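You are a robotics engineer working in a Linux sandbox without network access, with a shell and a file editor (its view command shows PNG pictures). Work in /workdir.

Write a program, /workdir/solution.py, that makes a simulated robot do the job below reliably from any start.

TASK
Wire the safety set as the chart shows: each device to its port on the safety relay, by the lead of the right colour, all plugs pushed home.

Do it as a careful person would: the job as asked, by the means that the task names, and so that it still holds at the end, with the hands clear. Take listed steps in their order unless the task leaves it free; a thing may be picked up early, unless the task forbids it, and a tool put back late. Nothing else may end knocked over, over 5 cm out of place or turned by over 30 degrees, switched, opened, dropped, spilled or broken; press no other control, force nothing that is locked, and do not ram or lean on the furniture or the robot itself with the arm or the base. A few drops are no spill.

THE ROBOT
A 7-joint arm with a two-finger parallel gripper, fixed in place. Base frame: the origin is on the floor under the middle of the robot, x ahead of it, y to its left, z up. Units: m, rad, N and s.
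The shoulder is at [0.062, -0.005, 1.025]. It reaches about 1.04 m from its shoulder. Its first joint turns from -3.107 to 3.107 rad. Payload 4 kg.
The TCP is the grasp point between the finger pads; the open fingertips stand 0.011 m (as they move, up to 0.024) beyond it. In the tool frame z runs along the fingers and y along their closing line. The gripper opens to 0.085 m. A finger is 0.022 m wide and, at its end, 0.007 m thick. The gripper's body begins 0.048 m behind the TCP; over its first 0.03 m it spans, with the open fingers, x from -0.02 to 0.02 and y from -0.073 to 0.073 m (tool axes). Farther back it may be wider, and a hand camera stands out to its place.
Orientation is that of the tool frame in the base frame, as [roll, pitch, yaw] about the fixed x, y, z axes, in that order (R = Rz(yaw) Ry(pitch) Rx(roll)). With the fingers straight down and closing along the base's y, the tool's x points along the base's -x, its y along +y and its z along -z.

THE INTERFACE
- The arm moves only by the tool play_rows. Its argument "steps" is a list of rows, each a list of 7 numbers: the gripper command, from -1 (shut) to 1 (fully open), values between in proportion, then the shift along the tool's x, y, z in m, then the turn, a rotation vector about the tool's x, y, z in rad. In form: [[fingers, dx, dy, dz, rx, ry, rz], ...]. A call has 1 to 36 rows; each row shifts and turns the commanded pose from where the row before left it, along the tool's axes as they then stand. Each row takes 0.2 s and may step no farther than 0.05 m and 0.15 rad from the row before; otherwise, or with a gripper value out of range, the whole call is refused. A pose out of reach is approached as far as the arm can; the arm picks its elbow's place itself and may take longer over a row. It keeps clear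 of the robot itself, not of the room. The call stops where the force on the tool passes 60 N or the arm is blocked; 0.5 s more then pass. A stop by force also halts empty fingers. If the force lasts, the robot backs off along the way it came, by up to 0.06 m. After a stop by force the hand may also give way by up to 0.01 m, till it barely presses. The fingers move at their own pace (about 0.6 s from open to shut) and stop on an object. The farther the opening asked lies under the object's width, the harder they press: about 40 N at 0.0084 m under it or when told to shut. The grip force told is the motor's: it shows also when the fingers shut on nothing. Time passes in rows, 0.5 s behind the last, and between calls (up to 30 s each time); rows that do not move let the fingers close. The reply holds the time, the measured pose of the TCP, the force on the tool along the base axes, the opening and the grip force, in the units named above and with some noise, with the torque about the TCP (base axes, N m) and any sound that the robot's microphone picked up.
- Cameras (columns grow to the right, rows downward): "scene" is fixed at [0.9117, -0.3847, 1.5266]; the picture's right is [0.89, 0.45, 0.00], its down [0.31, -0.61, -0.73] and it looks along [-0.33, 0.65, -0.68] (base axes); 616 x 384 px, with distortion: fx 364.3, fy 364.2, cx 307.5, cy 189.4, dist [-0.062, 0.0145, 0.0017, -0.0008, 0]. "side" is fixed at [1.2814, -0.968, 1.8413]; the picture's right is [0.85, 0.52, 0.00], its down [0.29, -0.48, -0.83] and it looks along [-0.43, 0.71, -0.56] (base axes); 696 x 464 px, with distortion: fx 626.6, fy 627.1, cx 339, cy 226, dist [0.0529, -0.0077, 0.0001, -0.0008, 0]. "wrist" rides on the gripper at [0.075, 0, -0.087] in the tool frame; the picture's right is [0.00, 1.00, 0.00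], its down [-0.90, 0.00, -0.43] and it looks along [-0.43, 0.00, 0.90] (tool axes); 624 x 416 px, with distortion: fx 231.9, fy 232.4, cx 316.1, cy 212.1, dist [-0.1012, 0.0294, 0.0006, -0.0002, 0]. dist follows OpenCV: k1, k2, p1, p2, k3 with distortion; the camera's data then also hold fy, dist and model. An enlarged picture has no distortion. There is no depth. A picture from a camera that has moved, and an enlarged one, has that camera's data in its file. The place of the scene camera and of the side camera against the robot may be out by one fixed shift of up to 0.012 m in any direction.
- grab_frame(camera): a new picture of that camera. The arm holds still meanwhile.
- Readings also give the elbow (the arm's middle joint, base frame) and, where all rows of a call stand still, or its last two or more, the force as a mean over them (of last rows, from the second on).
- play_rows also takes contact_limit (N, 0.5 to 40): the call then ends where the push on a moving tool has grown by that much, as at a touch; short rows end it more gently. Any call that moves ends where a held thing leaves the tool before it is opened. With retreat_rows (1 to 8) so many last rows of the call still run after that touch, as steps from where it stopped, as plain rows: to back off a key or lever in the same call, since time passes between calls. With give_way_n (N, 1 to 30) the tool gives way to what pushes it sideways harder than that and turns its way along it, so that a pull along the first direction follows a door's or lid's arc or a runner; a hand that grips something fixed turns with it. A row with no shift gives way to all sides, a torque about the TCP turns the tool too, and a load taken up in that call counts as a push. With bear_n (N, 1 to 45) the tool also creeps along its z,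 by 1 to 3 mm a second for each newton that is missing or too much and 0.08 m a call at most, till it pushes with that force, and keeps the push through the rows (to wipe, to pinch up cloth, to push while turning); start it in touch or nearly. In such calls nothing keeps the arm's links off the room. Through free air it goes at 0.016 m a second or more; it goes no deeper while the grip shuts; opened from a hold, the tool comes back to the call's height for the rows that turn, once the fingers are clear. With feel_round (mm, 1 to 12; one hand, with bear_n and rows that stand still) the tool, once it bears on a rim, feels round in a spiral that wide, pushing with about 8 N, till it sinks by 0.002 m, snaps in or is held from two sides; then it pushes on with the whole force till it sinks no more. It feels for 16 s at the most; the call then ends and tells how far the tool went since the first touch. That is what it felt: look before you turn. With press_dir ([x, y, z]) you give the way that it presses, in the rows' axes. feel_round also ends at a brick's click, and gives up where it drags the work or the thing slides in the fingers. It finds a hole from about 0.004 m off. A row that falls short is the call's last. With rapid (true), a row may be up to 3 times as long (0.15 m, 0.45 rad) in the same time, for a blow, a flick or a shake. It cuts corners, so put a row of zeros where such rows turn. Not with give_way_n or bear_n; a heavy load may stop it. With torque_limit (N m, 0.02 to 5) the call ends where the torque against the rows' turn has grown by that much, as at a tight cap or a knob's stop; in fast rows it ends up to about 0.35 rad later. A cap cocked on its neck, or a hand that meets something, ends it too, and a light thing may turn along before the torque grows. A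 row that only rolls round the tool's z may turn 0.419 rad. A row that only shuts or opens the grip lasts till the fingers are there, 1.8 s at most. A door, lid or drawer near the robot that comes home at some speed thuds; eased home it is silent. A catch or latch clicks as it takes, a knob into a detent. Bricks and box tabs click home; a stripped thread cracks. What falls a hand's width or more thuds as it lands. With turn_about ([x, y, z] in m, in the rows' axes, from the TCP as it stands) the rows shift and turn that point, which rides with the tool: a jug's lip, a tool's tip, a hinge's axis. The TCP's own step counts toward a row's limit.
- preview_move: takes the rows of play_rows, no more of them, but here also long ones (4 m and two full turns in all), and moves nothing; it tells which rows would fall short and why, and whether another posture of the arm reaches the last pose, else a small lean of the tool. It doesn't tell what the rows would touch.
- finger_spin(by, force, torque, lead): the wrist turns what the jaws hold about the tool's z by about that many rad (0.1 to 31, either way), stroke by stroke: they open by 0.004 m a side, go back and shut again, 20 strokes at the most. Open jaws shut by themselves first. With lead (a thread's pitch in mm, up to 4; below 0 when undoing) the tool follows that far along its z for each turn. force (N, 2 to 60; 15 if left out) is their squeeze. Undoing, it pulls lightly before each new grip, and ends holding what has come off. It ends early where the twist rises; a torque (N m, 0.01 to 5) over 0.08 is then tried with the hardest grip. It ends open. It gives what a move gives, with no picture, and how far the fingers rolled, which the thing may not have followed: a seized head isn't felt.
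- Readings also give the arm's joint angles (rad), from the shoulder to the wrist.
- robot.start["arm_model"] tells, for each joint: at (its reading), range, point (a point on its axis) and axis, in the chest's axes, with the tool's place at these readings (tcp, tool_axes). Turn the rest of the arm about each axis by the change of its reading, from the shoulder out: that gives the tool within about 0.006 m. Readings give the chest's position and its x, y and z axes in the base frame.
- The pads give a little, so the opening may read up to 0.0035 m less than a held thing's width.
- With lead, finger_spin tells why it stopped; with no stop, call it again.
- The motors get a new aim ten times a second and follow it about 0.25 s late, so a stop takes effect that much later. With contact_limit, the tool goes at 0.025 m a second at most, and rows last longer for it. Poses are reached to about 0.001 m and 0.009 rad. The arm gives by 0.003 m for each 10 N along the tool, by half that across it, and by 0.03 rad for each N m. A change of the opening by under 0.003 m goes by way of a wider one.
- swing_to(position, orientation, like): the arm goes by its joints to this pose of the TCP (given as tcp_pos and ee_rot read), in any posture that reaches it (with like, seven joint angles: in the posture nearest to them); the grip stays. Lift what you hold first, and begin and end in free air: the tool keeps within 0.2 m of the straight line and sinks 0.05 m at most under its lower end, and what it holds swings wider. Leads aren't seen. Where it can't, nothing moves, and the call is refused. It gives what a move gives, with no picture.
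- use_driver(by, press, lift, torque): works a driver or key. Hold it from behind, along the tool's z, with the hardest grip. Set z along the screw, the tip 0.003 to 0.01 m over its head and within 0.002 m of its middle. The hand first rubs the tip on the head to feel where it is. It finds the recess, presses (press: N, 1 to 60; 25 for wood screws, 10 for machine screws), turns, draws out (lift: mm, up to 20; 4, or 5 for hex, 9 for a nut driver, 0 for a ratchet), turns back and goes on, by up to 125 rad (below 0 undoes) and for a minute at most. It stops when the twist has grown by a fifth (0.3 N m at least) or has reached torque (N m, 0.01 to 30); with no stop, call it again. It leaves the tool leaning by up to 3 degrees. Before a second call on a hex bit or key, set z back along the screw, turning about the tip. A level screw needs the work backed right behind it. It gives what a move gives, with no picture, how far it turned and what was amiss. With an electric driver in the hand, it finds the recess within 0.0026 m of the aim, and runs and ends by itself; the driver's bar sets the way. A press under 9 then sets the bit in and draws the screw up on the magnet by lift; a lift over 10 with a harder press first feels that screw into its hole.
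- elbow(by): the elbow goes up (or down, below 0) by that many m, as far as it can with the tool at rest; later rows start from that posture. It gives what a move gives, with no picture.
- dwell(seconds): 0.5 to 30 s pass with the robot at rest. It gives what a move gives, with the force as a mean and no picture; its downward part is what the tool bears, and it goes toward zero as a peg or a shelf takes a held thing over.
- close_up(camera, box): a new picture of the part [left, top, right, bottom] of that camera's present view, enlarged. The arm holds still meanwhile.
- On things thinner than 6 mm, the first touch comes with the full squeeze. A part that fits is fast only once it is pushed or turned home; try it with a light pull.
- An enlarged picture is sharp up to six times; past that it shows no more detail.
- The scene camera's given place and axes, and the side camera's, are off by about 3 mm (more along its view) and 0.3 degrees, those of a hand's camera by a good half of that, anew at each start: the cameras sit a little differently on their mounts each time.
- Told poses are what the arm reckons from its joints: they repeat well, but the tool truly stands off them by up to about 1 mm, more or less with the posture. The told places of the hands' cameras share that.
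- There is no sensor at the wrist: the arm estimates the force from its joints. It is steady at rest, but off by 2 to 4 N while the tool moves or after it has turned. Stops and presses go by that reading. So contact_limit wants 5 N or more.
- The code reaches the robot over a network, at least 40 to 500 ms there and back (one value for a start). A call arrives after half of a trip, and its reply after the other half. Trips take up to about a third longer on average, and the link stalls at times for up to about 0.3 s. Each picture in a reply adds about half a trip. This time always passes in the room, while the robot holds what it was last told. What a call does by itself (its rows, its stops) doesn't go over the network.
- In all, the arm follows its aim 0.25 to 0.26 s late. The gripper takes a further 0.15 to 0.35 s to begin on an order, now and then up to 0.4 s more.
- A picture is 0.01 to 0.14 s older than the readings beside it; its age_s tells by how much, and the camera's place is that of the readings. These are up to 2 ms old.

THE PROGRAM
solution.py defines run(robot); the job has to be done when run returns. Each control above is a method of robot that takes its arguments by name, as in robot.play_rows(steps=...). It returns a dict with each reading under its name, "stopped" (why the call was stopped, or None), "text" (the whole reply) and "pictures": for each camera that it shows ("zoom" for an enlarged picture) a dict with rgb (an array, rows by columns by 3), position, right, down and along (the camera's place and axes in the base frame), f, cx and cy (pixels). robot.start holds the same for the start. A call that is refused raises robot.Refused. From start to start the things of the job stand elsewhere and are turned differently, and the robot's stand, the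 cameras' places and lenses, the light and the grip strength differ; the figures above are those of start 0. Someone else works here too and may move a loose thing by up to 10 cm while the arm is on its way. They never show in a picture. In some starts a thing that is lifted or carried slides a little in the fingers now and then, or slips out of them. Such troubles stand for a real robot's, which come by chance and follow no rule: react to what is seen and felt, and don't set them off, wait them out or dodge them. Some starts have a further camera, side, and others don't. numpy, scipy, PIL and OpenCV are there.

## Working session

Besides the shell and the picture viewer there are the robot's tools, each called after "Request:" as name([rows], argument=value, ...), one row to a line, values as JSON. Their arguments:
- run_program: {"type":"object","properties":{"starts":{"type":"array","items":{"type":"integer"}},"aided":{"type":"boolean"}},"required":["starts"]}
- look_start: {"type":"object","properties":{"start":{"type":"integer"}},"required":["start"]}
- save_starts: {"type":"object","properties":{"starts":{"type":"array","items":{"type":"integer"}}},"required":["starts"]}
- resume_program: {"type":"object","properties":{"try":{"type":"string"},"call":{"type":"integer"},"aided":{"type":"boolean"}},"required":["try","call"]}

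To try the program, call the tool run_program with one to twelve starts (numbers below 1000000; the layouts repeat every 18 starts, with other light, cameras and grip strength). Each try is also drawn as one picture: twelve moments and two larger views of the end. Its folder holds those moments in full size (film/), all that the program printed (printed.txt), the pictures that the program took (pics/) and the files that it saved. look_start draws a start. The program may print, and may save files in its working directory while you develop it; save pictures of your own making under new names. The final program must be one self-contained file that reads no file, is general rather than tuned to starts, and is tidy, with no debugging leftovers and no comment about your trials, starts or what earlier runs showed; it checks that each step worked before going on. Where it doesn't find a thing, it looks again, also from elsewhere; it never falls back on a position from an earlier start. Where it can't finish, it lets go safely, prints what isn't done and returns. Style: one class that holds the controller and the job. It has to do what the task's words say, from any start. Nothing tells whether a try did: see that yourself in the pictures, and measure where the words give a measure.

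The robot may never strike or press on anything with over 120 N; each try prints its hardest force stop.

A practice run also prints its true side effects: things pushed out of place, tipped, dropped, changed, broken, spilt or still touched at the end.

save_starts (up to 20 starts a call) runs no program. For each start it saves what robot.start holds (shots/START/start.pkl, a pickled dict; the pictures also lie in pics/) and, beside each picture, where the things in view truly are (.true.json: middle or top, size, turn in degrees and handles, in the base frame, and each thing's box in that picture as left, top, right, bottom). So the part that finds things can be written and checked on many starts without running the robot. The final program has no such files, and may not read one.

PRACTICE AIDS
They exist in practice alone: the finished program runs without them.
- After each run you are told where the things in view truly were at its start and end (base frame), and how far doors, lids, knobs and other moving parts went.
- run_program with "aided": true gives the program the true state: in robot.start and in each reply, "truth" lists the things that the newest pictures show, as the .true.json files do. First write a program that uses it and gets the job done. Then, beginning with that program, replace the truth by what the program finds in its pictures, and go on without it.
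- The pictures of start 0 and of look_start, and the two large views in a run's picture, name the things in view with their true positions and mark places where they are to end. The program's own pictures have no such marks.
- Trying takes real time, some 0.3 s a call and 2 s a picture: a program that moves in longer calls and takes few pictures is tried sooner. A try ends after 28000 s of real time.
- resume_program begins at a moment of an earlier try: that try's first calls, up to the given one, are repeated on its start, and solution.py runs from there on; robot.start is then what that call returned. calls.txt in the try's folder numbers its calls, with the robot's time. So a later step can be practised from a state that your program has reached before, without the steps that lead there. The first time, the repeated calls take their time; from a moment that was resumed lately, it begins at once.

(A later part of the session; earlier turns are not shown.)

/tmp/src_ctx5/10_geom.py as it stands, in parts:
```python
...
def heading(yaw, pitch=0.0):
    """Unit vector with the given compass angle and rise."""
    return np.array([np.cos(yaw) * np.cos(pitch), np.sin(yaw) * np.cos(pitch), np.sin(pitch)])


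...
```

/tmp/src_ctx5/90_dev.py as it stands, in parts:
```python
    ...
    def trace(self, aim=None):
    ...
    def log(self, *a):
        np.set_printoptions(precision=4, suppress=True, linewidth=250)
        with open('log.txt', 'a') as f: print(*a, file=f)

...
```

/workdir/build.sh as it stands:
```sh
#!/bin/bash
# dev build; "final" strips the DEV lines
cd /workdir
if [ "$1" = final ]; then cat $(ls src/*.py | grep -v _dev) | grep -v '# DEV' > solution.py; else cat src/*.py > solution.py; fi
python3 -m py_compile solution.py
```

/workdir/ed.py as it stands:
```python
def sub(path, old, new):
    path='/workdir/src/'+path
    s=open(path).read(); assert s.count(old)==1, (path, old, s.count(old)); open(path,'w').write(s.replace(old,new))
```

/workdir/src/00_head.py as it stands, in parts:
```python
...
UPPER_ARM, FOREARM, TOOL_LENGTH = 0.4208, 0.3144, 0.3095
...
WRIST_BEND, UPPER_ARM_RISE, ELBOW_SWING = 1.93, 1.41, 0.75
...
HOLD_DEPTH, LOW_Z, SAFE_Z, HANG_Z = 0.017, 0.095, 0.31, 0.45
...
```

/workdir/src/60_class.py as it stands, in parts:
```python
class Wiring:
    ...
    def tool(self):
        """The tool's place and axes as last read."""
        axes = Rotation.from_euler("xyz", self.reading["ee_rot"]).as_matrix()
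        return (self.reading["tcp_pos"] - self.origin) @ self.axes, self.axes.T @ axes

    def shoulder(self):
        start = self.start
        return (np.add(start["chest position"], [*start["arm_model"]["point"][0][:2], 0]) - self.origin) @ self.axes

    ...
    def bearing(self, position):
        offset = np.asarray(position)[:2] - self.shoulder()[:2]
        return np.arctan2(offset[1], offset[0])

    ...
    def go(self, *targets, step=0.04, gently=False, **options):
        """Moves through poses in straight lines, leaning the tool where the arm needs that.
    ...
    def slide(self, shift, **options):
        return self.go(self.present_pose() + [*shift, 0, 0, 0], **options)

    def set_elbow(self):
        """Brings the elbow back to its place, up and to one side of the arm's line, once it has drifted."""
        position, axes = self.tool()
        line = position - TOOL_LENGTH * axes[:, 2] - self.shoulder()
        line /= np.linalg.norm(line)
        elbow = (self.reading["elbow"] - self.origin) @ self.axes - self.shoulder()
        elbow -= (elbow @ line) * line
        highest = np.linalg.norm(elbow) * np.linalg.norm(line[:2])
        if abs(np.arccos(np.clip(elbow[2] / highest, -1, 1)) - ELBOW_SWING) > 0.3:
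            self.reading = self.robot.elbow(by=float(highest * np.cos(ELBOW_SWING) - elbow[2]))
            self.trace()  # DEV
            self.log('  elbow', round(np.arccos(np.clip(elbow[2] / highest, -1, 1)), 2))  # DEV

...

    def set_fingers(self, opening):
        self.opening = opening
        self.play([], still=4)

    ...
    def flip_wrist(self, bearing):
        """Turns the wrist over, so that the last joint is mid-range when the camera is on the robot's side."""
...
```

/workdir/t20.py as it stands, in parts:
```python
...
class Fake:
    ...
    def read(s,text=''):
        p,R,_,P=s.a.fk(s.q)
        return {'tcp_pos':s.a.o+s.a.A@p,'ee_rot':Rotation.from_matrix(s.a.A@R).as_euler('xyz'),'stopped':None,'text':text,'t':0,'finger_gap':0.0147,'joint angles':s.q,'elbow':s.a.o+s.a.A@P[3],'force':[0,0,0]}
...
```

```bash
cd /workdir && cat src/66_wire.py src/90_dev.py src/95_job.py; cat t20.py; cat t21.py; cat ik.py
```

```text
    # ------------------------------------------------------------ laying a lead out

    def lift_clear(self):
        """Lifts the held lead straight up till it hangs free, and carries it round the rack's end to the front."""
        here = self.present_pose()
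        x, y = here[:2] - max(0.0, self.distance(here) - 0.78) * heading(self.bearing(here))[:2]
        way = [here + [0, 0, max(0.0, SAFE_Z - here[2]), 0, 0, 0], np.array([max(x, -0.14), y, HANG_Z, *here[3:]])]
        if x > -0.05:
            y = y if x < -0.02 else max(y, 0.33) if y > 0 else min(y, -0.40)
            way += [np.array([x, y, HANG_Z, *here[3:]]), np.array([LANDING_X, y, HANG_Z, *here[3:]])]
        return self.go(*way, gently=True) and self.holds_any()

    def lay_out(self, finish, yaw, end=None):
        """Lets the hanging lead's end down and draws it towards yaw up to the finish, so that it trails and lies still.

        The fingers then go on to the pose end, or down to the bench.
        """
        self.set_elbow()
        drop = LEAD_DROP - abs(self.hold.tail)
        foot = self.pose([*finish[:2], 0.0], yaw + np.pi * (self.hold.tail < 0), self.hold.tilt)
        way = [foot + [*drop * (along - 1) * heading(yaw)[:2], drop * height, 0, 0, 0] for along, height in LAYING_PATH]
        above = np.array([*way[0][:2], HANG_Z, *way[0][3:]])
        return (self.go(np.array([min(above[0], LANDING_X), *above[1:]]), above, way[0], step=0.045, gently=True, still=3)
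                and self.go(*way[1:], foot + [0, 0, 0.05, 0, 0, 0] if end is None else end, step=0.025, gently=True))

    def let_go(self, colour):
        """Opens the fingers, just above the bench if they hold something there, and rises."""
        here = self.present_pose()
        if not self.holds_any():
            self.log('  lost', self.reading["t"], here[:3])  # DEV
            self.note(colour, [here])
        else:
            self.slide([0, 0, 0.03 - here[2]], step=0.005, contact_limit=8)
        self.set_fingers(PLUG_OPENING)
        self.slide([0, 0, 0.05], step=0.02)

    def park(self, colour):
        """Lays the held lead down where there is room for it, drawn out and in easy reach."""
        if self.holds_any() and self.lift_clear():
            nearness, heights, options = self.nearness(colour), height_map(self.solids(), 0.05), []
            lengths = np.linspace(abs(self.hold.tail) - LEAD_DROP - 0.08, 0.08, 30)[:, None]
            for y in np.arange(-0.52, 0.47, 0.03):
                for yaw in np.linspace(0.5, 1.5, 9) * np.pi:
                    end = self.pose([LANDING_X, y, 0.05], yaw)
                    strip = end[:3] + lengths * heading(yaw)
                    if self.reaches(end) and not map_at(heights, strip).any() and BENCH[2] + 0.08 < strip[0, 1] < BENCH[3] - 0.08:
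                        near = map_at(nearness, strip)
                        options.append((near.max() + near.mean() + 0.3 * abs(y - self.tool()[0][1]) + self.distance(strip[0]), end, yaw, strip))
            _, end, yaw, strip = min(options, key=lambda option: option[0])
            self.log('park', self.reading["t"], colour, end[:2], round(yaw, 2), round(_, 2))  # DEV
            self.note(colour, strip[6:])
            self.lay_out(end, yaw)
        self.let_go(colour)

    def best_landing(self, colour, curl):
        """The way to start on a lead that leaves its free plug the most room: (cost, x, socket's y, side).

        Laid out to the side that it curls to, the lead rolls its free plug up to the rack; else off the bench's edge.
        """
        nearness, options = self.nearness(colour), []
        for first, second in (self.sockets[colour], self.sockets[colour][::-1]):
            side = np.sign(second - first)
            for x in LANDING_X + np.arange(-0.04, 0.011, 0.01):
                near = map_at(nearness, [[x, first + side * (LAID_LENGTH + beyond)] for beyond in np.arange(-0.03, 0.17, 0.01)])
                cost = 0.7 * near[:7].max() + 0.3 * near.max() + 3 * abs(x - LANDING_X) + 0.45 * self.landings[first]
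                options.append((cost + max(0.0, -curl * side), x, first, side))
        return min(options)

    # ------------------------------------------------------------ plugging in

    def plug_pose(self, place):
        """The tool pose that holds the plug at a place, level and pointing at the rack."""
        depth, tilt, _ = self.hold
        return self.pose(place - depth * heading(0.0, tilt - np.pi / 2), 0.0, tilt)

    def sight_socket(self, colour, y):
        """The pose of the plug in the fingers (None if it isn't made out) and the place of the socket, from one picture."""
        (position, axes), (depth, tilt, _) = self.tool(), self.hold
        guess = np.array([*position + depth * axes[:, 2], self.present_pose()[3], np.arcsin(-axes[2, 0]) - tilt])
        view = self.look_closely([guess[:3] + [-0.035, 0, 0], guess[:3] + [0.062, 0, 0]])
        plug, fit = None, 0.55
        for shift in (0.0, 0.004, -0.004, 0.008, -0.008, 0.012):
            found = fit_plug(view, colour, guess + [shift, 0, 0, 0, 0], np.array([0.01, 0.003, 0.008, 0.03, 0.15]), held=True)
            plug, fit = max((plug, fit), found, key=lambda option: option[1])
            if fit > 0.9:
                break
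        socket, pixel = np.array([0.0, y, SOCKET_Z]), find_socket(view, y, 0.004)
        if pixel is not None:
            socket = (socket + on_plane(view, pixel, socket, heading(0))) / 2
        self.log('  held', self.dumps, None if plug is None else np.round((plug - guess) * 1000, 1), round(fit, 2), 'socket', pixel is not None and np.round((socket - [0, y, SOCKET_Z]) * 2000, 1))  # DEV
        return plug, socket

    def plug_in(self, colour, y):
        """Pushes the held plug home in the socket at y and lets go of it; returns False if it is still to be let go."""
        self.set_elbow()
        for dither in (0.0, 0.001, -0.001):
            self.go(self.plug_pose([-PIN_END - 0.016, y, SOCKET_Z]), step=0.015)
            plug, socket = self.sight_socket(colour, y) if self.holds_plug() else (None, None)
            if plug is None:
                return False
            position, axes = self.tool()
            level = Rotation.from_euler("zy", [-plug[3], plug[4]]).as_matrix()
            home = socket + [-NUT_END, 0, dither] + level @ (position - plug[:3]), level @ axes
            hand = home[0] + hand_points(2 * PLUG_RADIUS) @ home[1].T
            if abs(plug[4]) > 0.3 or np.any(hand[:, 2] < map_at(height_map(self.solids(), 0.002), hand)):
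                return False
            if not all(self.play([(home[0] - [PIN_END - NUT_END + 0.004, 0, 0], home[1])]) for _ in range(2)):
                return False
            self.slide([PIN_END - NUT_END + 0.010, 0, 0], step=0.002, contact_limit=22)
            short = home[0][0] - self.tool()[0][0]
            self.log('  push', colour, y, 'short', round(short * 1000, 1), 'snap' in self.reading["text"])  # DEV
            if short < 0.0013 and self.holds_plug():
                self.set_fingers(SOCKET_OPENING)
                self.slide([0, 0, LOW_Z - self.tool()[0][2]], step=0.01)
                self.inspect(self.look_closely([[-0.06, y, SOCKET_Z], [0.015, y, SOCKET_Z]]), colour, y)
                if not self.is_home(y):
                    self.inspect(self.look_at_face(y), colour, y)
                return True
            self.slide([short - 0.02, 0, 0], step=0.004)
        return False

    def inspect(self, view, colour, y):
        """Notes how far the plug of that colour stands out of the socket at y, or that it isn't there."""
        home = np.array([-NUT_END, y, SOCKET_Z, 0.0, 0.0])
        plug, fit = max((fit_plug(view, colour, home - [out, 0, 0, 0, 0], np.array([0.01, 0.002, 0.0005, 0.05, 0.03]), held=True)
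                         for out in (0.0, 0.006)), key=lambda found: found[1])
        self.log('  inspect', self.dumps, colour, y, np.round((plug - home) * 1000, 1), round(fit, 2))  # DEV
        self.seated.pop(y, None)
        if fit > 0.5:
            self.seated[y] = home[0] - plug[0]

    def pull_out(self, y):
        """Takes hold of the plug in the socket at y and draws it out."""
        pose = self.pose([-NUT_END - self.seated[y], y, SOCKET_Z + HOLD_DEPTH], 0.0)
        self.opening, self.hold = SOCKET_OPENING, Hold(HOLD_DEPTH, 0.0, 0.0)
        self.log('pull out', self.reading["t"], y)  # DEV
        if self.travel(pose + [0, 0, 0.03, 0, 0, 0]) and self.go(pose, step=0.005, contact_limit=10):
            self.set_fingers(0.0)
            if self.holds_plug() and self.slide([-0.025, 0, 0], step=0.004):
                del self.seated[y]
                return True
        self.set_fingers(SOCKET_OPENING)
        return False

    # ------------------------------------------------------------ the job

    def connect_first(self, colour):
        """Lays the held lead out along the rack and plugs its held end in; parks it if that fails."""
        _, x, y, side = self.best_landing(colour, self.curls[colour])
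        if self.holds_plug() and self.lift_clear():
            self.log('first', self.reading["t"], colour, round(x, 2), y, side, round(_, 2))  # DEV
            self.landings[y] += 1
            self.note(colour, [[-0.04, y], [x, y], [x, y + side * LAID_LENGTH]])
            if self.lay_out([x, y], -side * np.pi / 2, self.plug_pose([-0.06, y, 0.078])) and self.plug_in(colour, y):
                return
        self.park(colour)

    def connect_second(self, colour):
        """Plugs in the held end of a lead whose other end is in; lays it beside the rack if that fails."""
        first, second = sorted(self.sockets[colour], key=lambda y: y not in self.seated)
        self.log('second', self.reading["t"], colour, second)  # DEV
        x, y, _, *turn = self.present_pose()
        way = [np.array([at, y, LOW_Z, *turn]) for at in (x, min(x, -0.06))]
        if self.holds_plug() and self.go(*way, self.plug_pose([-0.06, second, 0.078]), step=0.015) and self.plug_in(colour, second):
            self.note(colour, [[x, y] for x in (0.0, -ARCH_DEPTH) for y in (first, second)])
            return
        if self.holds_any():
            side = np.sign(second - first)
            x, y, _, *turn = self.present_pose()
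            end = self.pose([LANDING_X, first + side * (LAID_LENGTH - 0.02), LOW_Z], side * np.pi / 2, self.hold.tilt)
            self.go(np.array([min(x, -0.05), y, LOW_Z, *turn]), end, end - [0, 0, 0.045, 0, 0, 0], step=0.015)
        self.let_go(colour)

    def advance(self, colour):
        """Takes hold of a lead and tries to bring one more of its plugs home."""
        filled = self.filled(colour)
        loose = [y for y in filled if not self.is_home(y)]
        grip = None if loose else self.find_grip(colour)
        self.log('grip', self.reading["t"], colour, bool(grip))  # DEV
        if self.pick(colour, grip) if grip else filled and self.pull_out((loose + filled)[0]):
            self.bad_grips.clear()
            if grip and not filled:
                self.curls[colour] = grip.curl
            (self.connect_second if self.filled(colour) else self.connect_first)(colour)
        self.speeds = {}

    def urge(self, colour):
        """How much there is to be said for going on with a lead now."""
        turns = -5 * (self.setbacks[colour] // 3)
        if self.filled(colour):
            return turns + 2
        # A lead that lies before the rack, or has no room to spare beyond the others' sockets, comes early.
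        port, device = self.sockets[colour]
        early = (abs(self.place(colour)[1]) < 0.18) - 10 * (abs(port + np.sign(device - port) * LAID_LENGTH) - 0.25)
        # Lifting a lead may set one that it touches sliding, and that had better be the nearer of the two.
        nearness = nearness_map([self.maps.get(colour, blank_map())])
        stirs = any(nearness[self.maps[other] > 0].max() > 0.5 and self.distance(self.place(other)) > self.distance(self.place(colour))
                    for other in self.sockets if other in self.maps and not self.filled(other))
        return turns + early - 0.3 * stirs - self.best_landing(colour, 0)[0]

    def plugs_home(self, colour):
        return sum(map(self.is_home, self.sockets[colour]))

    def unfinished(self):
        return [colour for colour in self.sockets if self.plugs_home(colour) < 2]

    def inspect_all(self):
        self.travel(self.pose([-0.03, 0.0, 0.2], 0.0))
        self.opening = FULL_OPENING
        for middle in (0.177, 0.0, -0.21):
            view = self.look_at_face(middle)
            for colour, sockets in self.sockets.items():
                for y in sockets:
                    if abs(y - middle) < 0.08:
                        self.inspect(view, colour, y)

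    def wire_up(self):
        """Works on the leads till a last look shows every plug home."""
        self.opening, self.maps = PLUG_OPENING, {}
        for spot in SEARCH_SPOTS[:3]:
            self.look_over(spot)
        for _ in range(MOST_STEPS):
            self.truth()  # DEV
            colour = self.sliding_lead() or max(self.unfinished(), key=self.urge)
            self.log('STEP', self.reading["t"], colour, {c: round(self.urge(c), 2) for c in self.unfinished()} if 0 else '')  # DEV
            before = self.plugs_home(colour)
            self.advance(colour)
            self.setbacks[colour] += self.plugs_home(colour) <= before
            if not self.unfinished():
                self.inspect_all()
                if not self.unfinished():
                    return

    dumps = 0
    def dump(self, view, tag=''):
        import pickle
        self.dumps += 1
        v = dict(view, rgb=np.clip(view['rgb'] * 240, 0, 255).astype(np.uint8), origin=self.origin, frame=self.axes, shoulder=self.shoulder(), t=self.reading['t'], seated=dict(self.seated), chart=self.chart)
        v['rgb'] = cv2.imencode('.png', v['rgb'])[1]
        pickle.dump(v, open(f'v{self.dumps:03d}.pkl', 'wb'))

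    def trace(self, aim=None):
        import pickle
        L = self.reading
        if L['t'] > DEV_LIMIT: raise KeyboardInterrupt('dev limit')
        p, R = self.tool()
        extra = [l[:170] for l in L['text'].split('\n') if l.split(':')[0] not in ('t', 'truth', 'tcp_pos', 'ee_rot', 'force', 'ft_torque', 'finger_gap', 'grip_force', 'joint angles', 'elbow', 'chest position', 'chest axes', "joints allow a turn about the tool's z of", 'mean force')]
        self.log('  .', self.dumps, L['t'], np.round(p, 4), 'err', None if aim is None else np.round(1000 * (p - aim), 1), 'ang', np.round(self.present_pose()[3:], 3), 'F', np.round(np.array(L['force']) @ self.axes, 1), 'gap', L['finger_gap'], 'J', np.round(L['joint angles'], 1), *extra)
        with open('states.pkl', 'ab') as f:
            pickle.dump((L['t'], {k: (tuple(v) if k == 'hold' else v) for k, v in self.__dict__.items() if k not in ('robot', 'start', 'lens', 'reading', 'face_views', 'in_sight', 'maps')}), f)
        if not hasattr(self, 'saved'):
            self.saved = True
            pickle.dump(dict(self.start), open('start.pkl', 'wb'))

    def log(self, *a):
        np.set_printoptions(precision=4, suppress=True, linewidth=250)
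        with open('log.txt', 'a') as f: print(*a, file=f)

    def truth(self):
        if not self.start.get('truth'): return
        reply = self.robot.grab_frame(camera='scene')
        self.view(reply['pictures']['scene'], 'scene')
        T = reply.get('truth') or []
        T = T['things'] if isinstance(T, dict) else T
        self.log('T', self.dumps, self.reading['t'], *[t['name'][0] + '%.2f,%.2f' % tuple(((np.array(t['centre']) - self.origin) @ self.axes)[:2]) for t in T if t['name'].endswith(' plug')])

    def run(self):
        try:
            self.find_rack()
            self.calibrate()
            self.sockets = self.find_wiring()
            self.wire_up()
        except (RuntimeError, self.robot.Refused) as error:
            print("Stopped:", error)
        except BaseException as error:  # DEV
            import traceback; self.log(traceback.format_exc()[-900:])  # DEV
            return print("dev stop", repr(error)[:80], self.unfinished())  # DEV
        self.set_fingers(PLUG_OPENING)
        self.slide([0, 0, max(0.0, SAFE_Z - self.tool()[0][2])])
        self.truth()  # DEV
        self.log('END', self.reading["t"], self.unfinished(), dict(self.setbacks))  # DEV
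        if not self.sockets:
            print("Nothing is wired.")
        elif self.unfinished():
            print("Not wired:", ", ".join(self.unfinished()))
        else:
            print("All leads are wired and pushed home.")


def run(robot):
    Wiring(robot).run()
# posture test: job-like motions on the IK model
from ik import *
from multiprocessing import Pool
class Fake:
    def __init__(s,a,q): s.a=a; s.q=q; s.Q=[]; s.bad=[]; s.P=[]; s.tag=''; s.lim=np.array(a.m['range']); s.elbows=0
    def read(s,text=''):
        p,R,_,P=s.a.fk(s.q)
        return {'tcp_pos':s.a.o+s.a.A@p,'ee_rot':Rotation.from_matrix(s.a.A@R).as_euler('xyz'),'stopped':None,'text':text,'t':0,'finger_gap':0.0147,'joint angles':s.q,'elbow':s.a.o+s.a.A@P[3],'force':[0,0,0]}
    def to(s,p,R):
        for i in range(3):
            p0,R0,J,_=s.a.fk(s.q); e=np.r_[p-p0,Rotation.from_matrix(R@R0.T).as_rotvec()]
            W=np.ones(7)
            for k in range(3):
                d=(J*W).T@np.linalg.solve((J*W)@J.T+1e-5*np.eye(6),e); over=(s.q+d<s.lim[:,0])|(s.q+d>s.lim[:,1])
                if not (over&(W>0.5)).any(): break
                W[over]=1e-6
            s.q=np.clip(s.q+d,*s.lim.T)
        p0,R0,_,_=s.a.fk(s.q); s.Q.append([*s.q,s.a.swivel(s.q)]); s.P.append((s.tag,p.round(2),(R[:2,2]).round(2),round(float(np.arctan2(R[0,1],R[1,1])),2)))
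        return np.linalg.norm(p-p0)<0.003 and Rotation.from_matrix(R@R0.T).magnitude()<0.02
    def play_rows(s,steps,**o):
        p,R,_,_=s.a.fk(s.q)
        for r in steps:
            p=p+R@r[1:4]; R=R@cv2.Rodrigues(np.array(r[4:],float))[0]
            if not s.to(p,R): s.bad.append((s.tag,p.round(2),s.q.round(1))); return s.read('out of reach')
        return s.read()
    def elbow(s,by):
        s.elbows+=1; p,R,_,P=s.a.fk(s.q); z=P[3][2]+by
        for i in range(60):
            _,_,J,P=s.a.fk(s.q); n=np.linalg.svd(J)[2][-1]; d=(s.a.fk(s.q+1e-3*n)[3][3][2]-P[3][2])/1e-3
            if abs(z-P[3][2])<.002: break
            s.q=np.clip(s.q+n*np.clip((z-P[3][2])/d,-.06,.06),*s.lim.T); s.to(p,R)
        return s.read()
def job(arg):
    shx,shy,seed=arg; rng=np.random.default_rng(seed)
    a=Arm(22,20); a.o=a.o-a.A@[shx-a.sh[0],shy-a.sh[1],0]
    w=Wiring.__new__(Wiring); w.start=a.start; w.origin=a.o; w.axes=a.A; a.sh=w.shoulder()
    f=w.robot=Fake(a,a.R[a.R[:,0]>82][0,7:]); w.reading=f.read(); w.trace=lambda *a:0; w.log=lambda *a:0; w.survey=lambda s:{}; w.opening=0.0
    S=[(.036,.212),(-.036,.142),(.072,-.142),(0.,-.21),(-.072,-.278)]
    def spot(): return np.array([rng.uniform(-.15,.2),rng.choice([-1,1])*rng.uniform(.3,.5)]) if rng.random()<.75 else np.array([rng.uniform(-.2,-.06),rng.uniform(-.3,.3)])
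    def take(sp,yaw):
        for i in range(50):
            g=Grip(np.array([*sp,PLUG_Z,yaw(),0]),.028,rng.choice([0,0,.2,.4]),0,0,0)
            p=w.grip_pose(g)
            if w.reaches(p) and abs(p[3]-w.middle_yaw(p))<ROLL_RANGE: break
        else: return False
        f.tag='pick'; w.travel(w.grip_pose(g)); w.hold=Hold(.017,g.tilt,0); return True
    def put(y):
        f.tag='plug'; w.set_elbow(); p=w.plug_pose([-.02,y,SOCKET_Z]); w.go(p); w.play([(p[:3],tool_axes(*p[3:]))]); w.slide([0,0,.04])
    for i in range(20):
        f.tag='look'
        for k in range(3): sp=spot(); w.look_over(sp)
        if not take(sp,lambda:rng.uniform(-np.pi,np.pi)): continue
        y,y2=S[rng.integers(5)][::rng.choice([-1,1])]; side=np.sign(y2-y)
        f.tag='lift'; w.lift_clear(); f.tag='lay'; w.lay_out([rng.choice([-.1,-.1,-.14]),y],-side*np.pi/2,w.plug_pose([-.06,y,.078])); put(y)
        f.tag='look'; w.look_over(spot()); w.look_over(np.array([-.08,y+side*.11]))
        if take([rng.uniform(-.18,-.05),y+side*rng.uniform(.15,.32)],lambda:side*rng.uniform(.3,2.5)):
            x,yy,_,*turn=w.present_pose(); f.tag='second'
            w.go(*[np.array([at,yy,LOW_Z,*turn]) for at in (x,min(x,-.06))],w.plug_pose([-.06,y2,.078])); put(y2)
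    Q=np.array(f.Q)
    if len(sys.argv)>1 and (Q[:,7]>.3).any():
        i=np.argmax(Q[:,7]>.0); j=np.argmax(Q[:,7]>.3); i=max(k for k in range(j) if Q[k,7]<-.3)
        return f'{shx} {shy}\n'+'\n'.join(f'   {f.P[k]} {Q[k].round(1)}'.replace('array','') for k in np.linspace(i-8,j,6).astype(int))
    if len(sys.argv)>1: return ''
    return f'{shx} {shy} min {Q.min(0).round(1)} max {Q.max(0).round(1)} elbows {f.elbows} bad {len(f.bad)} '+str(f.bad[:1]).replace('array','')
if __name__=='__main__':
    for r in Pool(4).map(job,[(x,y,i) for i,(x,y) in enumerate((x,y) for x in (-.38,-.41,-.44,-.5,-.56,-.62) for y in (-.12,.06))]): print(r)
from t20 import *
a=Arm(22,20)
w=Wiring.__new__(Wiring); w.start=a.start; w.origin=a.o.copy(); w.axes=a.A; sh=w.shoulder()
def at_swivel(pose,sw):
    q=a.step(a.R[40,7:],a.R[40,1:7])
    for p in np.linspace(a.R[40,1:7],pose,30):
        p=w.leaned(p); q=a.step(q,p)
        for i in range(6):
            J=a.fk(q)[2]; n=np.linalg.svd(J)[2][-1]; d=(a.swivel(q+1e-3*n)-a.swivel(q))/1e-3
            q=a.step(q+n*np.clip((sw-a.swivel(q))/d,-.1,.1),p)
    return q
print('d    ',np.arange(0.24,0.8,0.08))
for z,tilt in ((0.03,0),(0.03,0.4),(0.31,0),(0.45,0)):
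  for sw in (-.45,-.75,-1.05):
    print(z,tilt,sw,np.array([-at_swivel(w.pose([sh[0]+d,sh[1],z],0.0,tilt),sw)[6] for d in np.arange(0.24,0.8,0.08)]).round(2))
import re,pickle
from dv import *
class Arm:
    def __init__(s,run,st):
        s.start=pickle.load(open(f'runs/{run:03d}_start{st}/start.pkl','rb')); s.m=s.start['arm_model']
        v=lv((run,st),30); s.o,s.A=v['origin'],v['frame']; s.sh=v['shoulder']
        rows=[]
        for l in open(f'runs/{run:03d}_start{st}/log.txt'):
            m=re.match(r'\s+\. \d+ ([\d.]+) \[(.*?)\].* ang \[(.*?)\].* J \[(.*?)\]',l)
            if m: rows.append([float(m[1]),*map(float,m[2].split()),*map(float,m[3].split()),*map(float,m[4].split())])
        s.R=np.array(rows)
    def fk(s,q):
        R,t=np.eye(3),np.array(s.start['chest position']); P=[];X=[]
        for p,a,c in zip(np.array(s.m['point']),np.array(s.m['axis']),np.subtract(q,s.m['at'])):
            P.append(R@p+t); X.append(R@a)
            T=cv2.Rodrigues(a*c)[0]; R,t=R@T,t+R@(p-T@p)
        tcp=R@s.m['tcp']+t; P=np.array(P); X=np.array(X)
        J=np.vstack([s.A.T@np.cross(X,tcp-P).T,s.A.T@X.T])
        return (tcp-s.o)@s.A, s.A.T@R@np.array(s.m['tool_axes']).T, J, (P-s.o)@s.A
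    def step(s,q,pose,W=np.ones(7),pull=None):
        for i in range(3):
            p,R,J,_=s.fk(q)
            e=np.r_[pose[:3]-p,Rotation.from_matrix(tool_axes(*pose[3:])@R.T).as_rotvec()]
            Jp=(J*W).T@np.linalg.inv((J*W)@J.T+1e-6*np.eye(6))
            q=q+Jp@e
            if pull is not None and i==0: q=q+(np.eye(7)-Jp@J)@pull(q)
        return q
    def swivel(s,q):
        P=s.fk(q)[3]; w=P[5]-s.sh; w/=np.linalg.norm(w); e=P[3]-s.sh; l=np.cross(UP,w); l/=np.linalg.norm(l)
        return np.arctan2(e@l,e@np.cross(w,l))
if __name__=='__main__':
    a=Arm(22,20); R=a.R
    for i in range(len(R)-1):
        if R[i,0]>70 and R[i,0]<905 and np.linalg.norm(R[i+1,1:3]-R[i,1:3])>0.35:
            q=a.step(R[i,7:],R[i,1:7]); s0=a.swivel(q)
            for pose in np.linspace(R[i,1:7],R[i+1,1:7],25): q=a.step(q,pose)
            q2=a.step(R[i+1,7:],R[i+1,1:7])
            print('%4d'%R[i,0],R[i,1:4].round(2),R[i+1,1:4].round(2),'swivel %.2f -> real %.2f model %.2f'%(s0,a.swivel(q2),a.swivel(q)),q2[:3].round(1))
```

```bash
cd /workdir && ./build.sh && time python3 t20.py; python3 t20.py v | cut -c1-200
```

```text
-0.38 -0.12 min [-1.7  0.1 -2.2  0.3 -3.1 -2.  -3.1 -1.7] max [ 2.   1.4  2.2  2.5 -0.1  2.   2.8  1.8] elbows 72 bad 10 [('pick', ([-0.09,  0.45,  0.31]), ([ 1.5,  1.1,  1.7,  0.8, -1.3,  1.9, -3. ]))]
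-0.38 0.06 min [-1.9  0.1 -2.3  0.3 -3.1 -2.  -2.6 -2. ] max [ 0.8  1.3  0.4  2.5 -1.2  0.3  2.8  0.1] elbows 52 bad 0 []
-0.41 -0.12 min [-1.8  0.2 -2.   0.3 -3.1 -2.  -3.1 -1.6] max [ 2.   1.5  2.2  2.5 -0.1  2.   2.7  2.1] elbows 80 bad 17 [('second', ([-0.07, -0.04,  0.09]), ([ 1.1,  0.4,  1. ,  2.5, -2. ,  0.2, -1.4]))]
-0.41 0.06 min [-1.8  0.1 -2.2  0.3 -3.1 -2.  -2.6 -1.8] max [ 0.6  1.4  0.3  2.5 -1.2  0.2  2.6  0.1] elbows 49 bad 0 []
-0.44 -0.12 min [-1.5 -1.1 -2.1  0.3 -3.1 -2.  -3.1 -1.6] max [3.1 1.5 3.1 2.4 1.2 2.  2.8 1.5] elbows 95 bad 71 [('lay', ([-0.14,  0.13,  0.45]), ([ 0.8,  0.4, -0.1,  1.1, -2.9, -1.9, -2.2]))]
-0.44 0.06 min [-1.4  0.2 -1.3  0.3 -3.1 -1.9 -3.1 -1.2] max [ 1.8  1.6  2.4  2.5 -0.1  2.   2.1  2.1] elbows 90 bad 21 [('lay', ([-0.09,  0.31,  0.45]), ([ 1.4,  0.7,  1.8,  1.1, -0.7,  2. , -3. ]))]
-0.5 -0.12 min [-1.5  0.2 -1.9  0.3 -3.1 -2.  -3.1 -1.5] max [1.6 1.4 2.2 2.5 0.6 2.  2.7 1.9] elbows 74 bad 20 [('second', ([-0.14,  0.03,  0.1 ]), ([ 0.1,  0.4, -0.1,  2.3, -1.2,  0.2, -1.4]))]
-0.5 0.06 min [-1.5  0.2 -1.9  0.3 -3.  -2.  -3.1 -1.6] max [1.4 1.4 2.2 2.3 0.3 2.  2.6 1.7] elbows 61 bad 11 [('pick', ([ 0.08, -0.3 ,  0.31]), ([-0.2,  1.1,  1.7,  0.6, -1.4,  1.8, -3. ]))]
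-0.56 -0.12 min [-1.3  0.3 -1.8  0.3 -3.1 -2.  -2.7 -1.5] max [ 0.9  1.4  0.2  2.1 -1.5 -0.1  2.   0.1] elbows 51 bad 0 []
-0.56 0.06 min [-1.4  0.2 -1.9  0.3 -3.  -2.  -2.6 -1.7] max [ 0.7  1.4 -0.1  2.1 -1.5 -0.2  2.4 -0.1] elbows 37 bad 0 []
-0.62 -0.12 min [-1.1  0.3 -1.6  0.3 -3.  -2.  -2.7 -1.4] max [ 0.9  1.4 -0.2  2.  -1.6 -0.4  2.5 -0.2] elbows 28 bad 0 []
-0.62 0.06 min [-1.3  0.3 -1.7  0.3 -3.1 -2.  -2.7 -1.5] max [ 0.7  1.4  0.2  1.9 -1.6 -0.3  2.2  0.1] elbows 28 bad 0 []
-0.38 -0.12
   ('lay', ([-0.14,  0.07,  0.17]), ([ 0.01, -0.38]), 2.08) [ 0.3  0.5 -0.8  1.9 -2.6 -1.3  2.7 -0.4]
   ('lay', ([-0.12,  0.06,  0.14]), ([ 0.13, -0.27]), -2.88) [ 0.5  0.4 -0.5  2.1 -2.6 -0.9  1.6 -0.2]
   ('lay', ([-0.09,  0.05,  0.12]), ([ 0.25, -0.15]), -1.61) [ 0.7  0.3 -0.1  2.3 -2.5 -0.6  0.3 -0.1]
   ('lay', ([-0.07,  0.04,  0.1 ]), ([ 0.36, -0.03]), -0.26) [ 1.1  0.4  0.5  2.4 -2.5 -0.1 -1.   0.2]
   ('plug', ([-0.07,  0.04,  0.09]), ([0.39, 0.  ]), -0.0) [ 1.2  0.4  0.6  2.5 -2.2  0.  -1.5  0.2]
   ('plug', ([-0.07,  0.04,  0.09]), ([0.39, 0.  ]), -0.0) [ 1.3  0.4  0.8  2.5 -1.6  0.1 -2.2  0.3]

-0.41 -0.12
   ('second', ([-0.11, -0.07,  0.09]), ([-0.02, -0.2 ]), -2.47) [-0.3  0.6 -1.   2.2 -2.3 -0.9  1.2 -0.6]
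   ('second', ([-0.1 , -0.06,  0.09]), ([ 0.04, -0.17]), -2.08) [-0.3  0.6 -0.9  2.2 -2.3 -0.8  0.9 -0.5]
   ('second', ([-0.1 , -0.06,  0.09]), ([ 0.13, -0.13]), -1.57) [-0.2  0.5 -0.7  2.3 -2.3 -0.6  0.3 -0.3]
   ('second', ([-0.09, -0.05,  0.09]), ([ 0.21, -0.08]), -1.04) [-0.1  0.4 -0.5  2.3 -2.2 -0.5 -0.2 -0.2]
   ('second', ([-0.08, -0.04,  0.09]), ([ 0.29, -0.04]), -0.5) [ 0.2  0.4 -0.2  2.4 -2.1 -0.3 -0.9 -0.1]
   ('second', ([-0.07, -0.04,  0.09]), ([ 0.37, -0.  ]), 0.0) [ 1.1  0.4  1.   2.5 -2.   0.2 -1.4  0.4]

-0.44 -0.12
   ('pick', ([-0.09,  0.1 ,  0.24]), ([0.1 , 0.19]), -0.84) [-0.5  0.6 -1.5  1.9 -2.5 -1.1 -0.4 -0.8]
   ('pick', ([-0.09,  0.1 ,  0.06]), ([0.24, 0.27]), -0.83) [-0.1  0.7 -0.7  2.3 -1.4 -0.3 -1.3 -0.4]
   ('second', ([-0.09,  0.1 ,  0.1 ]), ([0.26, 0.29]), -0.83) [ 0.3  0.4 -0.2  2.3 -1.2  0.1 -1.6 -0.1]
   ('second', ([-0.07,  0.03,  0.09]), ([0.35, 0.08]), -0.24) [ 0.7  0.4  0.4  2.4 -1.2  0.1 -2.1  0.1]
   ('plug', ([-0.07, -0.  ,  0.09]), ([0.39, 0.  ]), -0.0) [ 0.8  0.4  0.5  2.4 -1.4  0.  -2.2  0.2]
   ('plug', ([-0.07, -0.  ,  0.09]), ([0.39, 0.  ]), -0.0) [ 1.   0.5  0.7  2.4 -1.5  0.2 -2.1  0.3]
-0.44 0.06
   ('lay', ([-0.1 ,  0.1 ,  0.17]), ([0.02, 0.37]), -1.5) [-1.   0.5 -1.1  2.  -3.  -0.8  1.4 -0.5]
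   ('lay', ([-0.08,  0.13,  0.13]), ([0.22, 0.18]), -0.71) [-0.4  0.4 -0.6  2.3 -3.  -0.3  0.5 -0.2]
   ('lay', ([-0.07,  0.14,  0.09]), ([0.39, 0.  ]), -0.0) [ 0.6  0.4  0.3  2.4 -3.   0.  -0.4  0.1]
   ('plug', ([-0.07,  0.14,  0.09]), ([0.39, 0.  ]), -0.0) [ 0.6  0.4  0.3  2.4 -2.6  0.  -0.8  0.1]
   ('plug', ([-0.07,  0.14,  0.09]), ([0.39, 0.  ]), -0.0) [ 0.6  0.4  0.4  2.4 -2.1  0.1 -1.3  0.2]
   ('plug', ([-0.07,  0.14,  0.09]), ([0.39, 0.  ]), -0.0) [ 0.9  0.5  0.7  2.4 -1.7  0.2 -1.7  0.3]
-0.5 -0.12
   ('plug', ([-0.14,  0.02,  0.1 ]), ([0.25, 0.28]), -0.86) [-0.3  0.5 -0.6  2.3  0.6  0.1 -3.1 -0.3]
   ('plug', ([-0.14,  0.02,  0.1 ]), ([0.25, 0.28]), -0.86) [-0.3  0.5 -0.6  2.3  0.6  0.1 -3.1 -0.3]
   ('plug', ([-0.13,  0.02,  0.09]), ([0.27, 0.24]), -0.74) [-0.1  0.5 -0.5  2.3  0.4  0.1 -3.1 -0.2]
   ('plug', ([-0.04,  0.  ,  0.06]), ([0.37, 0.04]), -0.12) [ 0.4  0.6  0.2  2.1 -0.3  0.  -3.1  0.1]
   ('plug', ([-0.03, -0.  ,  0.07]), ([0.39, 0.  ]), -0.0) [ 0.5  0.6  0.3  2.1 -0.4  0.1 -3.1  0.2]
   ('look', ([-0.03, -0.  ,  0.2 ]), ([0.39, 0.  ]), -0.0) [ 1.   0.4  0.8  2.  -0.4  0.5 -3.1  0.3]
-0.5 0.06
   ('pick', ([-0.12,  0.25,  0.31]), ([0.06, 0.13]), -0.66) [-0.4  0.4 -1.2  1.6 -2.8 -1.3 -0.1 -0.5]
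   ('pick', ([-0.14,  0.27,  0.24]), ([0.13, 0.19]), -0.78) [-0.4  0.4 -1.2  1.9 -2.7 -0.9 -0.1 -0.5]
   ('pick', ([-0.14,  0.27,  0.1 ]), ([0.23, 0.24]), -0.78) [-0.1  0.5 -0.7  2.2 -2.2 -0.3 -0.6 -0.3]
   ('second', ([-0.14,  0.27,  0.06]), ([0.28, 0.27]), -0.77) [ 0.7  0.5  0.3  2.3 -1.9  0.3 -1.   0.1]
   ('second', ([-0.12,  0.25,  0.09]), ([0.31, 0.19]), -0.55) [ 0.7  0.4  0.3  2.3 -1.2  0.2 -1.9  0.1]
   ('second', ([-0.08,  0.22,  0.09]), ([0.37, 0.04]), -0.11) [ 1.   0.5  0.7  2.2 -1.1  0.3 -2.4  0.3]




real	1m26.009s
user	2m49.532s
sys	0m0.357s
```

```bash
cd /workdir && cp -r src /tmp/src_ctx6 && cat > /tmp/e.py <<'EOF'
import sys; sys.path.insert(0,'/workdir')
from ed import sub
s=open('src/60_class.py').read()
a=s.index('    def set_elbow(self):'); b=s.index('    def set_fingers')
new='''    def elbow_swing(self):
        """By what angle the elbow is swung to the right round the arm's line, and how high over that line it can get."""
        position, axes = self.tool()
        wrist = position - TOOL_LENGTH * axes[:, 2]
        right = heading(self.bearing(wrist) - np.pi / 2)
        up = np.cross(right, wrist - self.shoulder()) / np.linalg.norm(wrist - self.shoulder())
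        elbow = (self.reading["elbow"] - self.origin) @ self.axes - self.shoulder()
        return np.arctan2(elbow @ right, elbow @ up), np.hypot(elbow @ right, elbow @ up) * up[2]

    def set_elbow(self):
        """Brings the elbow back to its place once it has drifted, unless it has crossed over."""
        swing, highest = self.elbow_swing()
        if swing > 0.05 and abs(swing - ELBOW_SWING) > 0.3:
            self.reading = self.robot.elbow(by=float(highest * (np.cos(ELBOW_SWING) - np.cos(swing))))
            self.trace()  # DEV
            self.log('  elbow', round(swing, 2), round(self.elbow_swing()[0], 2))  # DEV

    def rise(self):
        """Goes up to the safe height, and takes the working posture anew if the elbow or the wrist has crossed over."""
        self.slide([0, 0, max(0.0, SAFE_Z - self.tool()[0][2])], still=0)
        if self.tool()[0][2] > SAFE_Z - 0.05 and (self.elbow_swing()[0] < 0.05 or self.reading["joint angles"][5] > 0):
            self.log('  FLIP', self.reading["t"])  # DEV
            self.flip_wrist(self.bearing(self.tool()[0]))

    def travel(self, target):
        """Takes the empty hand up to the safe height, across to above the target, and down to it."""
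        self.rise()
        arrived = self.tool()[0][2] > SAFE_Z - 0.05 and self.go(target + [0, 0, max(0.0, SAFE_Z - target[2]), 0, 0, 0])
        self.set_elbow()
        return arrived and (target[2] >= SAFE_Z or self.go(target))

'''
open('src/60_class.py','w').write(s[:a]+new+s[b:])
sub('60_class.py','''        self.slide([0, 0, max(0.0, SAFE_Z - self.tool()[0][2])], still=0)
        if self.tool''','''        if self.tool()[0][2] < SAFE_Z - 0.01:
            self.slide([0, 0, SAFE_Z - self.tool()[0][2]], still=0)
        if self.tool''')
s=open('t20.py').read()
s=s.replace("    def elbow(s,by):","    def swing_to(s,position,orientation,like):\n        s.q=np.array(like); s.flips+=.5; return s.read()\n    def elbow(s,by):").replace("s.elbows=0","s.elbows=0; s.flips=0").replace("elbows {f.elbows}","elbows {f.elbows} flips {f.flips}").replace("str(f.bad[:1])","str(f.bad[:3])")
open('t20.py','w').write(s)
EOF
python3 /tmp/e.py && ./build.sh && time python3 t20.py | cut -c1-420; grep -h "^pick" runs/022_*/log.txt | awk '{print $(NF-2)}' | sort | uniq -c
```

```text
-0.38 -0.12 min [-1.7  0.1 -2.2  0.3 -3.1 -2.  -3.  -1.7] max [ 1.6  1.4  1.7  2.5 -0.4  1.4  2.8  0.8] elbows 62 flips 4.0 bad 2 [('plug', ([-0.03, -0.07,  0.05]), ([ 0.7,  0.6,  0.6,  2.5, -2.3,  0.3, -1.1])), ('plug', ([-0.03, -0.07,  0.05]), ([ 0.4,  0.5,  0.3,  2.5, -2.8,  0.2, -0.5]))]
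-0.38 0.06 min [-1.9  0.1 -2.3  0.3 -3.  -2.  -2.6 -2. ] max [ 0.8  1.3  0.4  2.5 -1.2  0.3  2.8  0.2] elbows 51 flips 1.0 bad 0 []
-0.41 -0.12 min [-1.8  0.1 -2.1  0.3 -3.1 -2.  -3.1 -1.7] max [ 1.8  1.4  1.8  2.5 -0.3  1.3  2.7  1.1] elbows 64 flips 3.0 bad 1 [('second', ([-0.07, -0.04,  0.09]), ([ 1.1,  0.4,  1. ,  2.5, -2. ,  0.2, -1.4]))]
-0.41 0.06 min [-1.8  0.1 -2.2  0.3 -3.1 -2.  -2.6 -1.8] max [ 0.6  1.4  0.3  2.5 -1.6  0.3  2.6  0.1] elbows 45 flips 2.0 bad 0 []
-0.44 -0.12 min [-1.6  0.1 -2.1  0.3 -3.1 -2.  -2.6 -1.6] max [ 1.1  1.5  0.5  2.4 -0.9  0.1  2.8  0.2] elbows 64 flips 3.0 bad 2 [('lay', ([-0.14,  0.13,  0.45]), ([ 0.8,  0.4, -0.1,  1.1, -2.9, -1.9, -2.2])), ('plug', ([-0.03, -0.  ,  0.09]), ([ 0.3,  0.4, -0.1,  2.3, -2.1, -0.2, -1.4]))]
-0.44 0.06 min [-1.7  0.1 -2.2  0.3 -3.1 -2.  -2.6 -1.8] max [ 0.9  1.4  0.4  2.5 -1.2  0.2  2.8  0.2] elbows 56 flips 3.0 bad 0 []
-0.5 -0.12 min [-1.5  0.1 -2.1  0.3 -3.1 -2.  -3.  -1.7] max [ 1.3  1.4  1.4  2.4 -0.5  0.9  2.6  0.5] elbows 47 flips 3.0 bad 1 [('second', ([-0.14,  0.03,  0.1 ]), ([ 0.1,  0.4, -0.1,  2.3, -1.2,  0.2, -1.4]))]
-0.5 0.06 min [-1.7  0.  -2.   0.3 -3.1 -2.  -3.  -1.6] max [ 1.4  1.4  1.4  2.3 -0.5  1.   2.6  0.6] elbows 47 flips 1.0 bad 0 []
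-0.56 -0.12 min [-1.3  0.3 -1.8  0.3 -3.1 -2.  -2.7 -1.5] max [ 0.9  1.4  0.1  2.1 -1.5 -0.1  2.   0. ] elbows 48 flips 0 bad 0 []
-0.56 0.06 min [-1.4  0.2 -1.9  0.3 -3.  -2.  -2.6 -1.7] max [ 0.7  1.4 -0.1  2.1 -1.5 -0.2  2.4 -0.1] elbows 37 flips 0 bad 0 []
-0.62 -0.12 min [-1.1  0.3 -1.6  0.3 -3.  -2.  -2.7 -1.4] max [ 0.9  1.4 -0.2  2.  -1.6 -0.4  2.5 -0.2] elbows 28 flips 0 bad 0 []
-0.62 0.06 min [-1.3  0.1 -1.7  0.3 -3.1 -2.  -2.7 -1.5] max [ 0.7  1.4  0.2  1.9 -1.6 -0.3  2.2  0.1] elbows 27 flips 1.0 bad 0 []
     83 0.0
      3 0.1
      4 0.2
      6 0.3
      2 0.4
      1 0.6
real	1m7.789s
user	2m13.846s
sys	0m0.188s
```

```bash
cd /workdir; cat lg.py
```

```text
# compact log: python3 lg.py RUN START [t0 t1] [-v]
import sys,re
run,st=int(sys.argv[1]),int(sys.argv[2]); a=[x for x in sys.argv[3:] if x[0]!='-']; t0,t1=(float(a[0]),float(a[1])) if a else (0,1e9)
v='-v' in sys.argv; T='-t' in sys.argv; t=0; out=''
for l in open(f'runs/{run:03d}_start{st}/log.txt'):
    l=re.sub(r' +',' ',l.rstrip()).replace('np.float64','').replace('array','')
    m=re.match(r' \. \d+ ([\d.]+)',l)
    if m:
        t=float(m[1])
        if t0<=t<=t1:
            if v: out+='\n'+re.sub(r' J \[.*?\]| stops so far: \d+','',l)[:200]
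            elif re.search('out of reach|blocked|left the|slip|thud|pop|force on',l): out+=' !!%d '%t+re.sub(r'.* J \[.*?\]| stops so far: \d+','',l)[:90]
        continue
    if not (t0<=t<=t1) or t<70: continue
    if l.startswith('STEP'): out+='\n%d %s:'%(t,l.split()[2])
    elif l.startswith('T '): out+=('\n   '+l if T else '')
    elif l.startswith('watch'): out+=(' slide#'+l.split()[1]+re.sub(r'[ (){}\']','',l[l.index('{'):]) if '{' in l else '')
    elif l.startswith('pick'): p=l.replace('[',' ').replace(']',' ').split(); out+=' pick(%.2f,%.2f,%.1f o%s t%s%s)'%(float(p[3]),float(p[4]),float(p[6]),p[7][3:],p[8],(' cable'+p[10] if float(p[10]) else '')+(' c%.1f'%float(p[11]) if len(p)>11 else ''))
    elif l.startswith(' stroke'): out+=' ~%.1f'%(1000*float(l.split()[1]))
    elif l.startswith('grip'): out+='' if 'True' in l else ' NOGRIP'
    elif l.startswith(' fit'): out+=' #'+l.split()[1]+('' if float(l.split()[-1])>.8 else ' fit'+l.split()[-1])
    elif l.startswith(' held'):
        f=float(re.search(r'(\S+) socket',l)[1]); out+='' if f>.8 and not v else ' held#'+l[6:l.index(' socket')]
    elif l.startswith(' push'): p=l.split(); out+=' push'+p[4]+('' if p[5]=='True' else '(no snap)')
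    elif l.startswith(' inspect'):
        p=l.replace('[',' ').replace(']',' ').split(); out+='' if float(p[-1])>.7 and abs(float(p[4]))<1.2 else ' insp#%s %s %s out%s fit%s'%(p[1],p[2],p[3],p[4],p[-1])
    elif l.startswith(('first','second','park','pull')): p=l.split(); out+=' '+p[0]+'('+' '.join(p[3:])+')'
    else: out+=' '+l.strip()[:100]
print(out)
```

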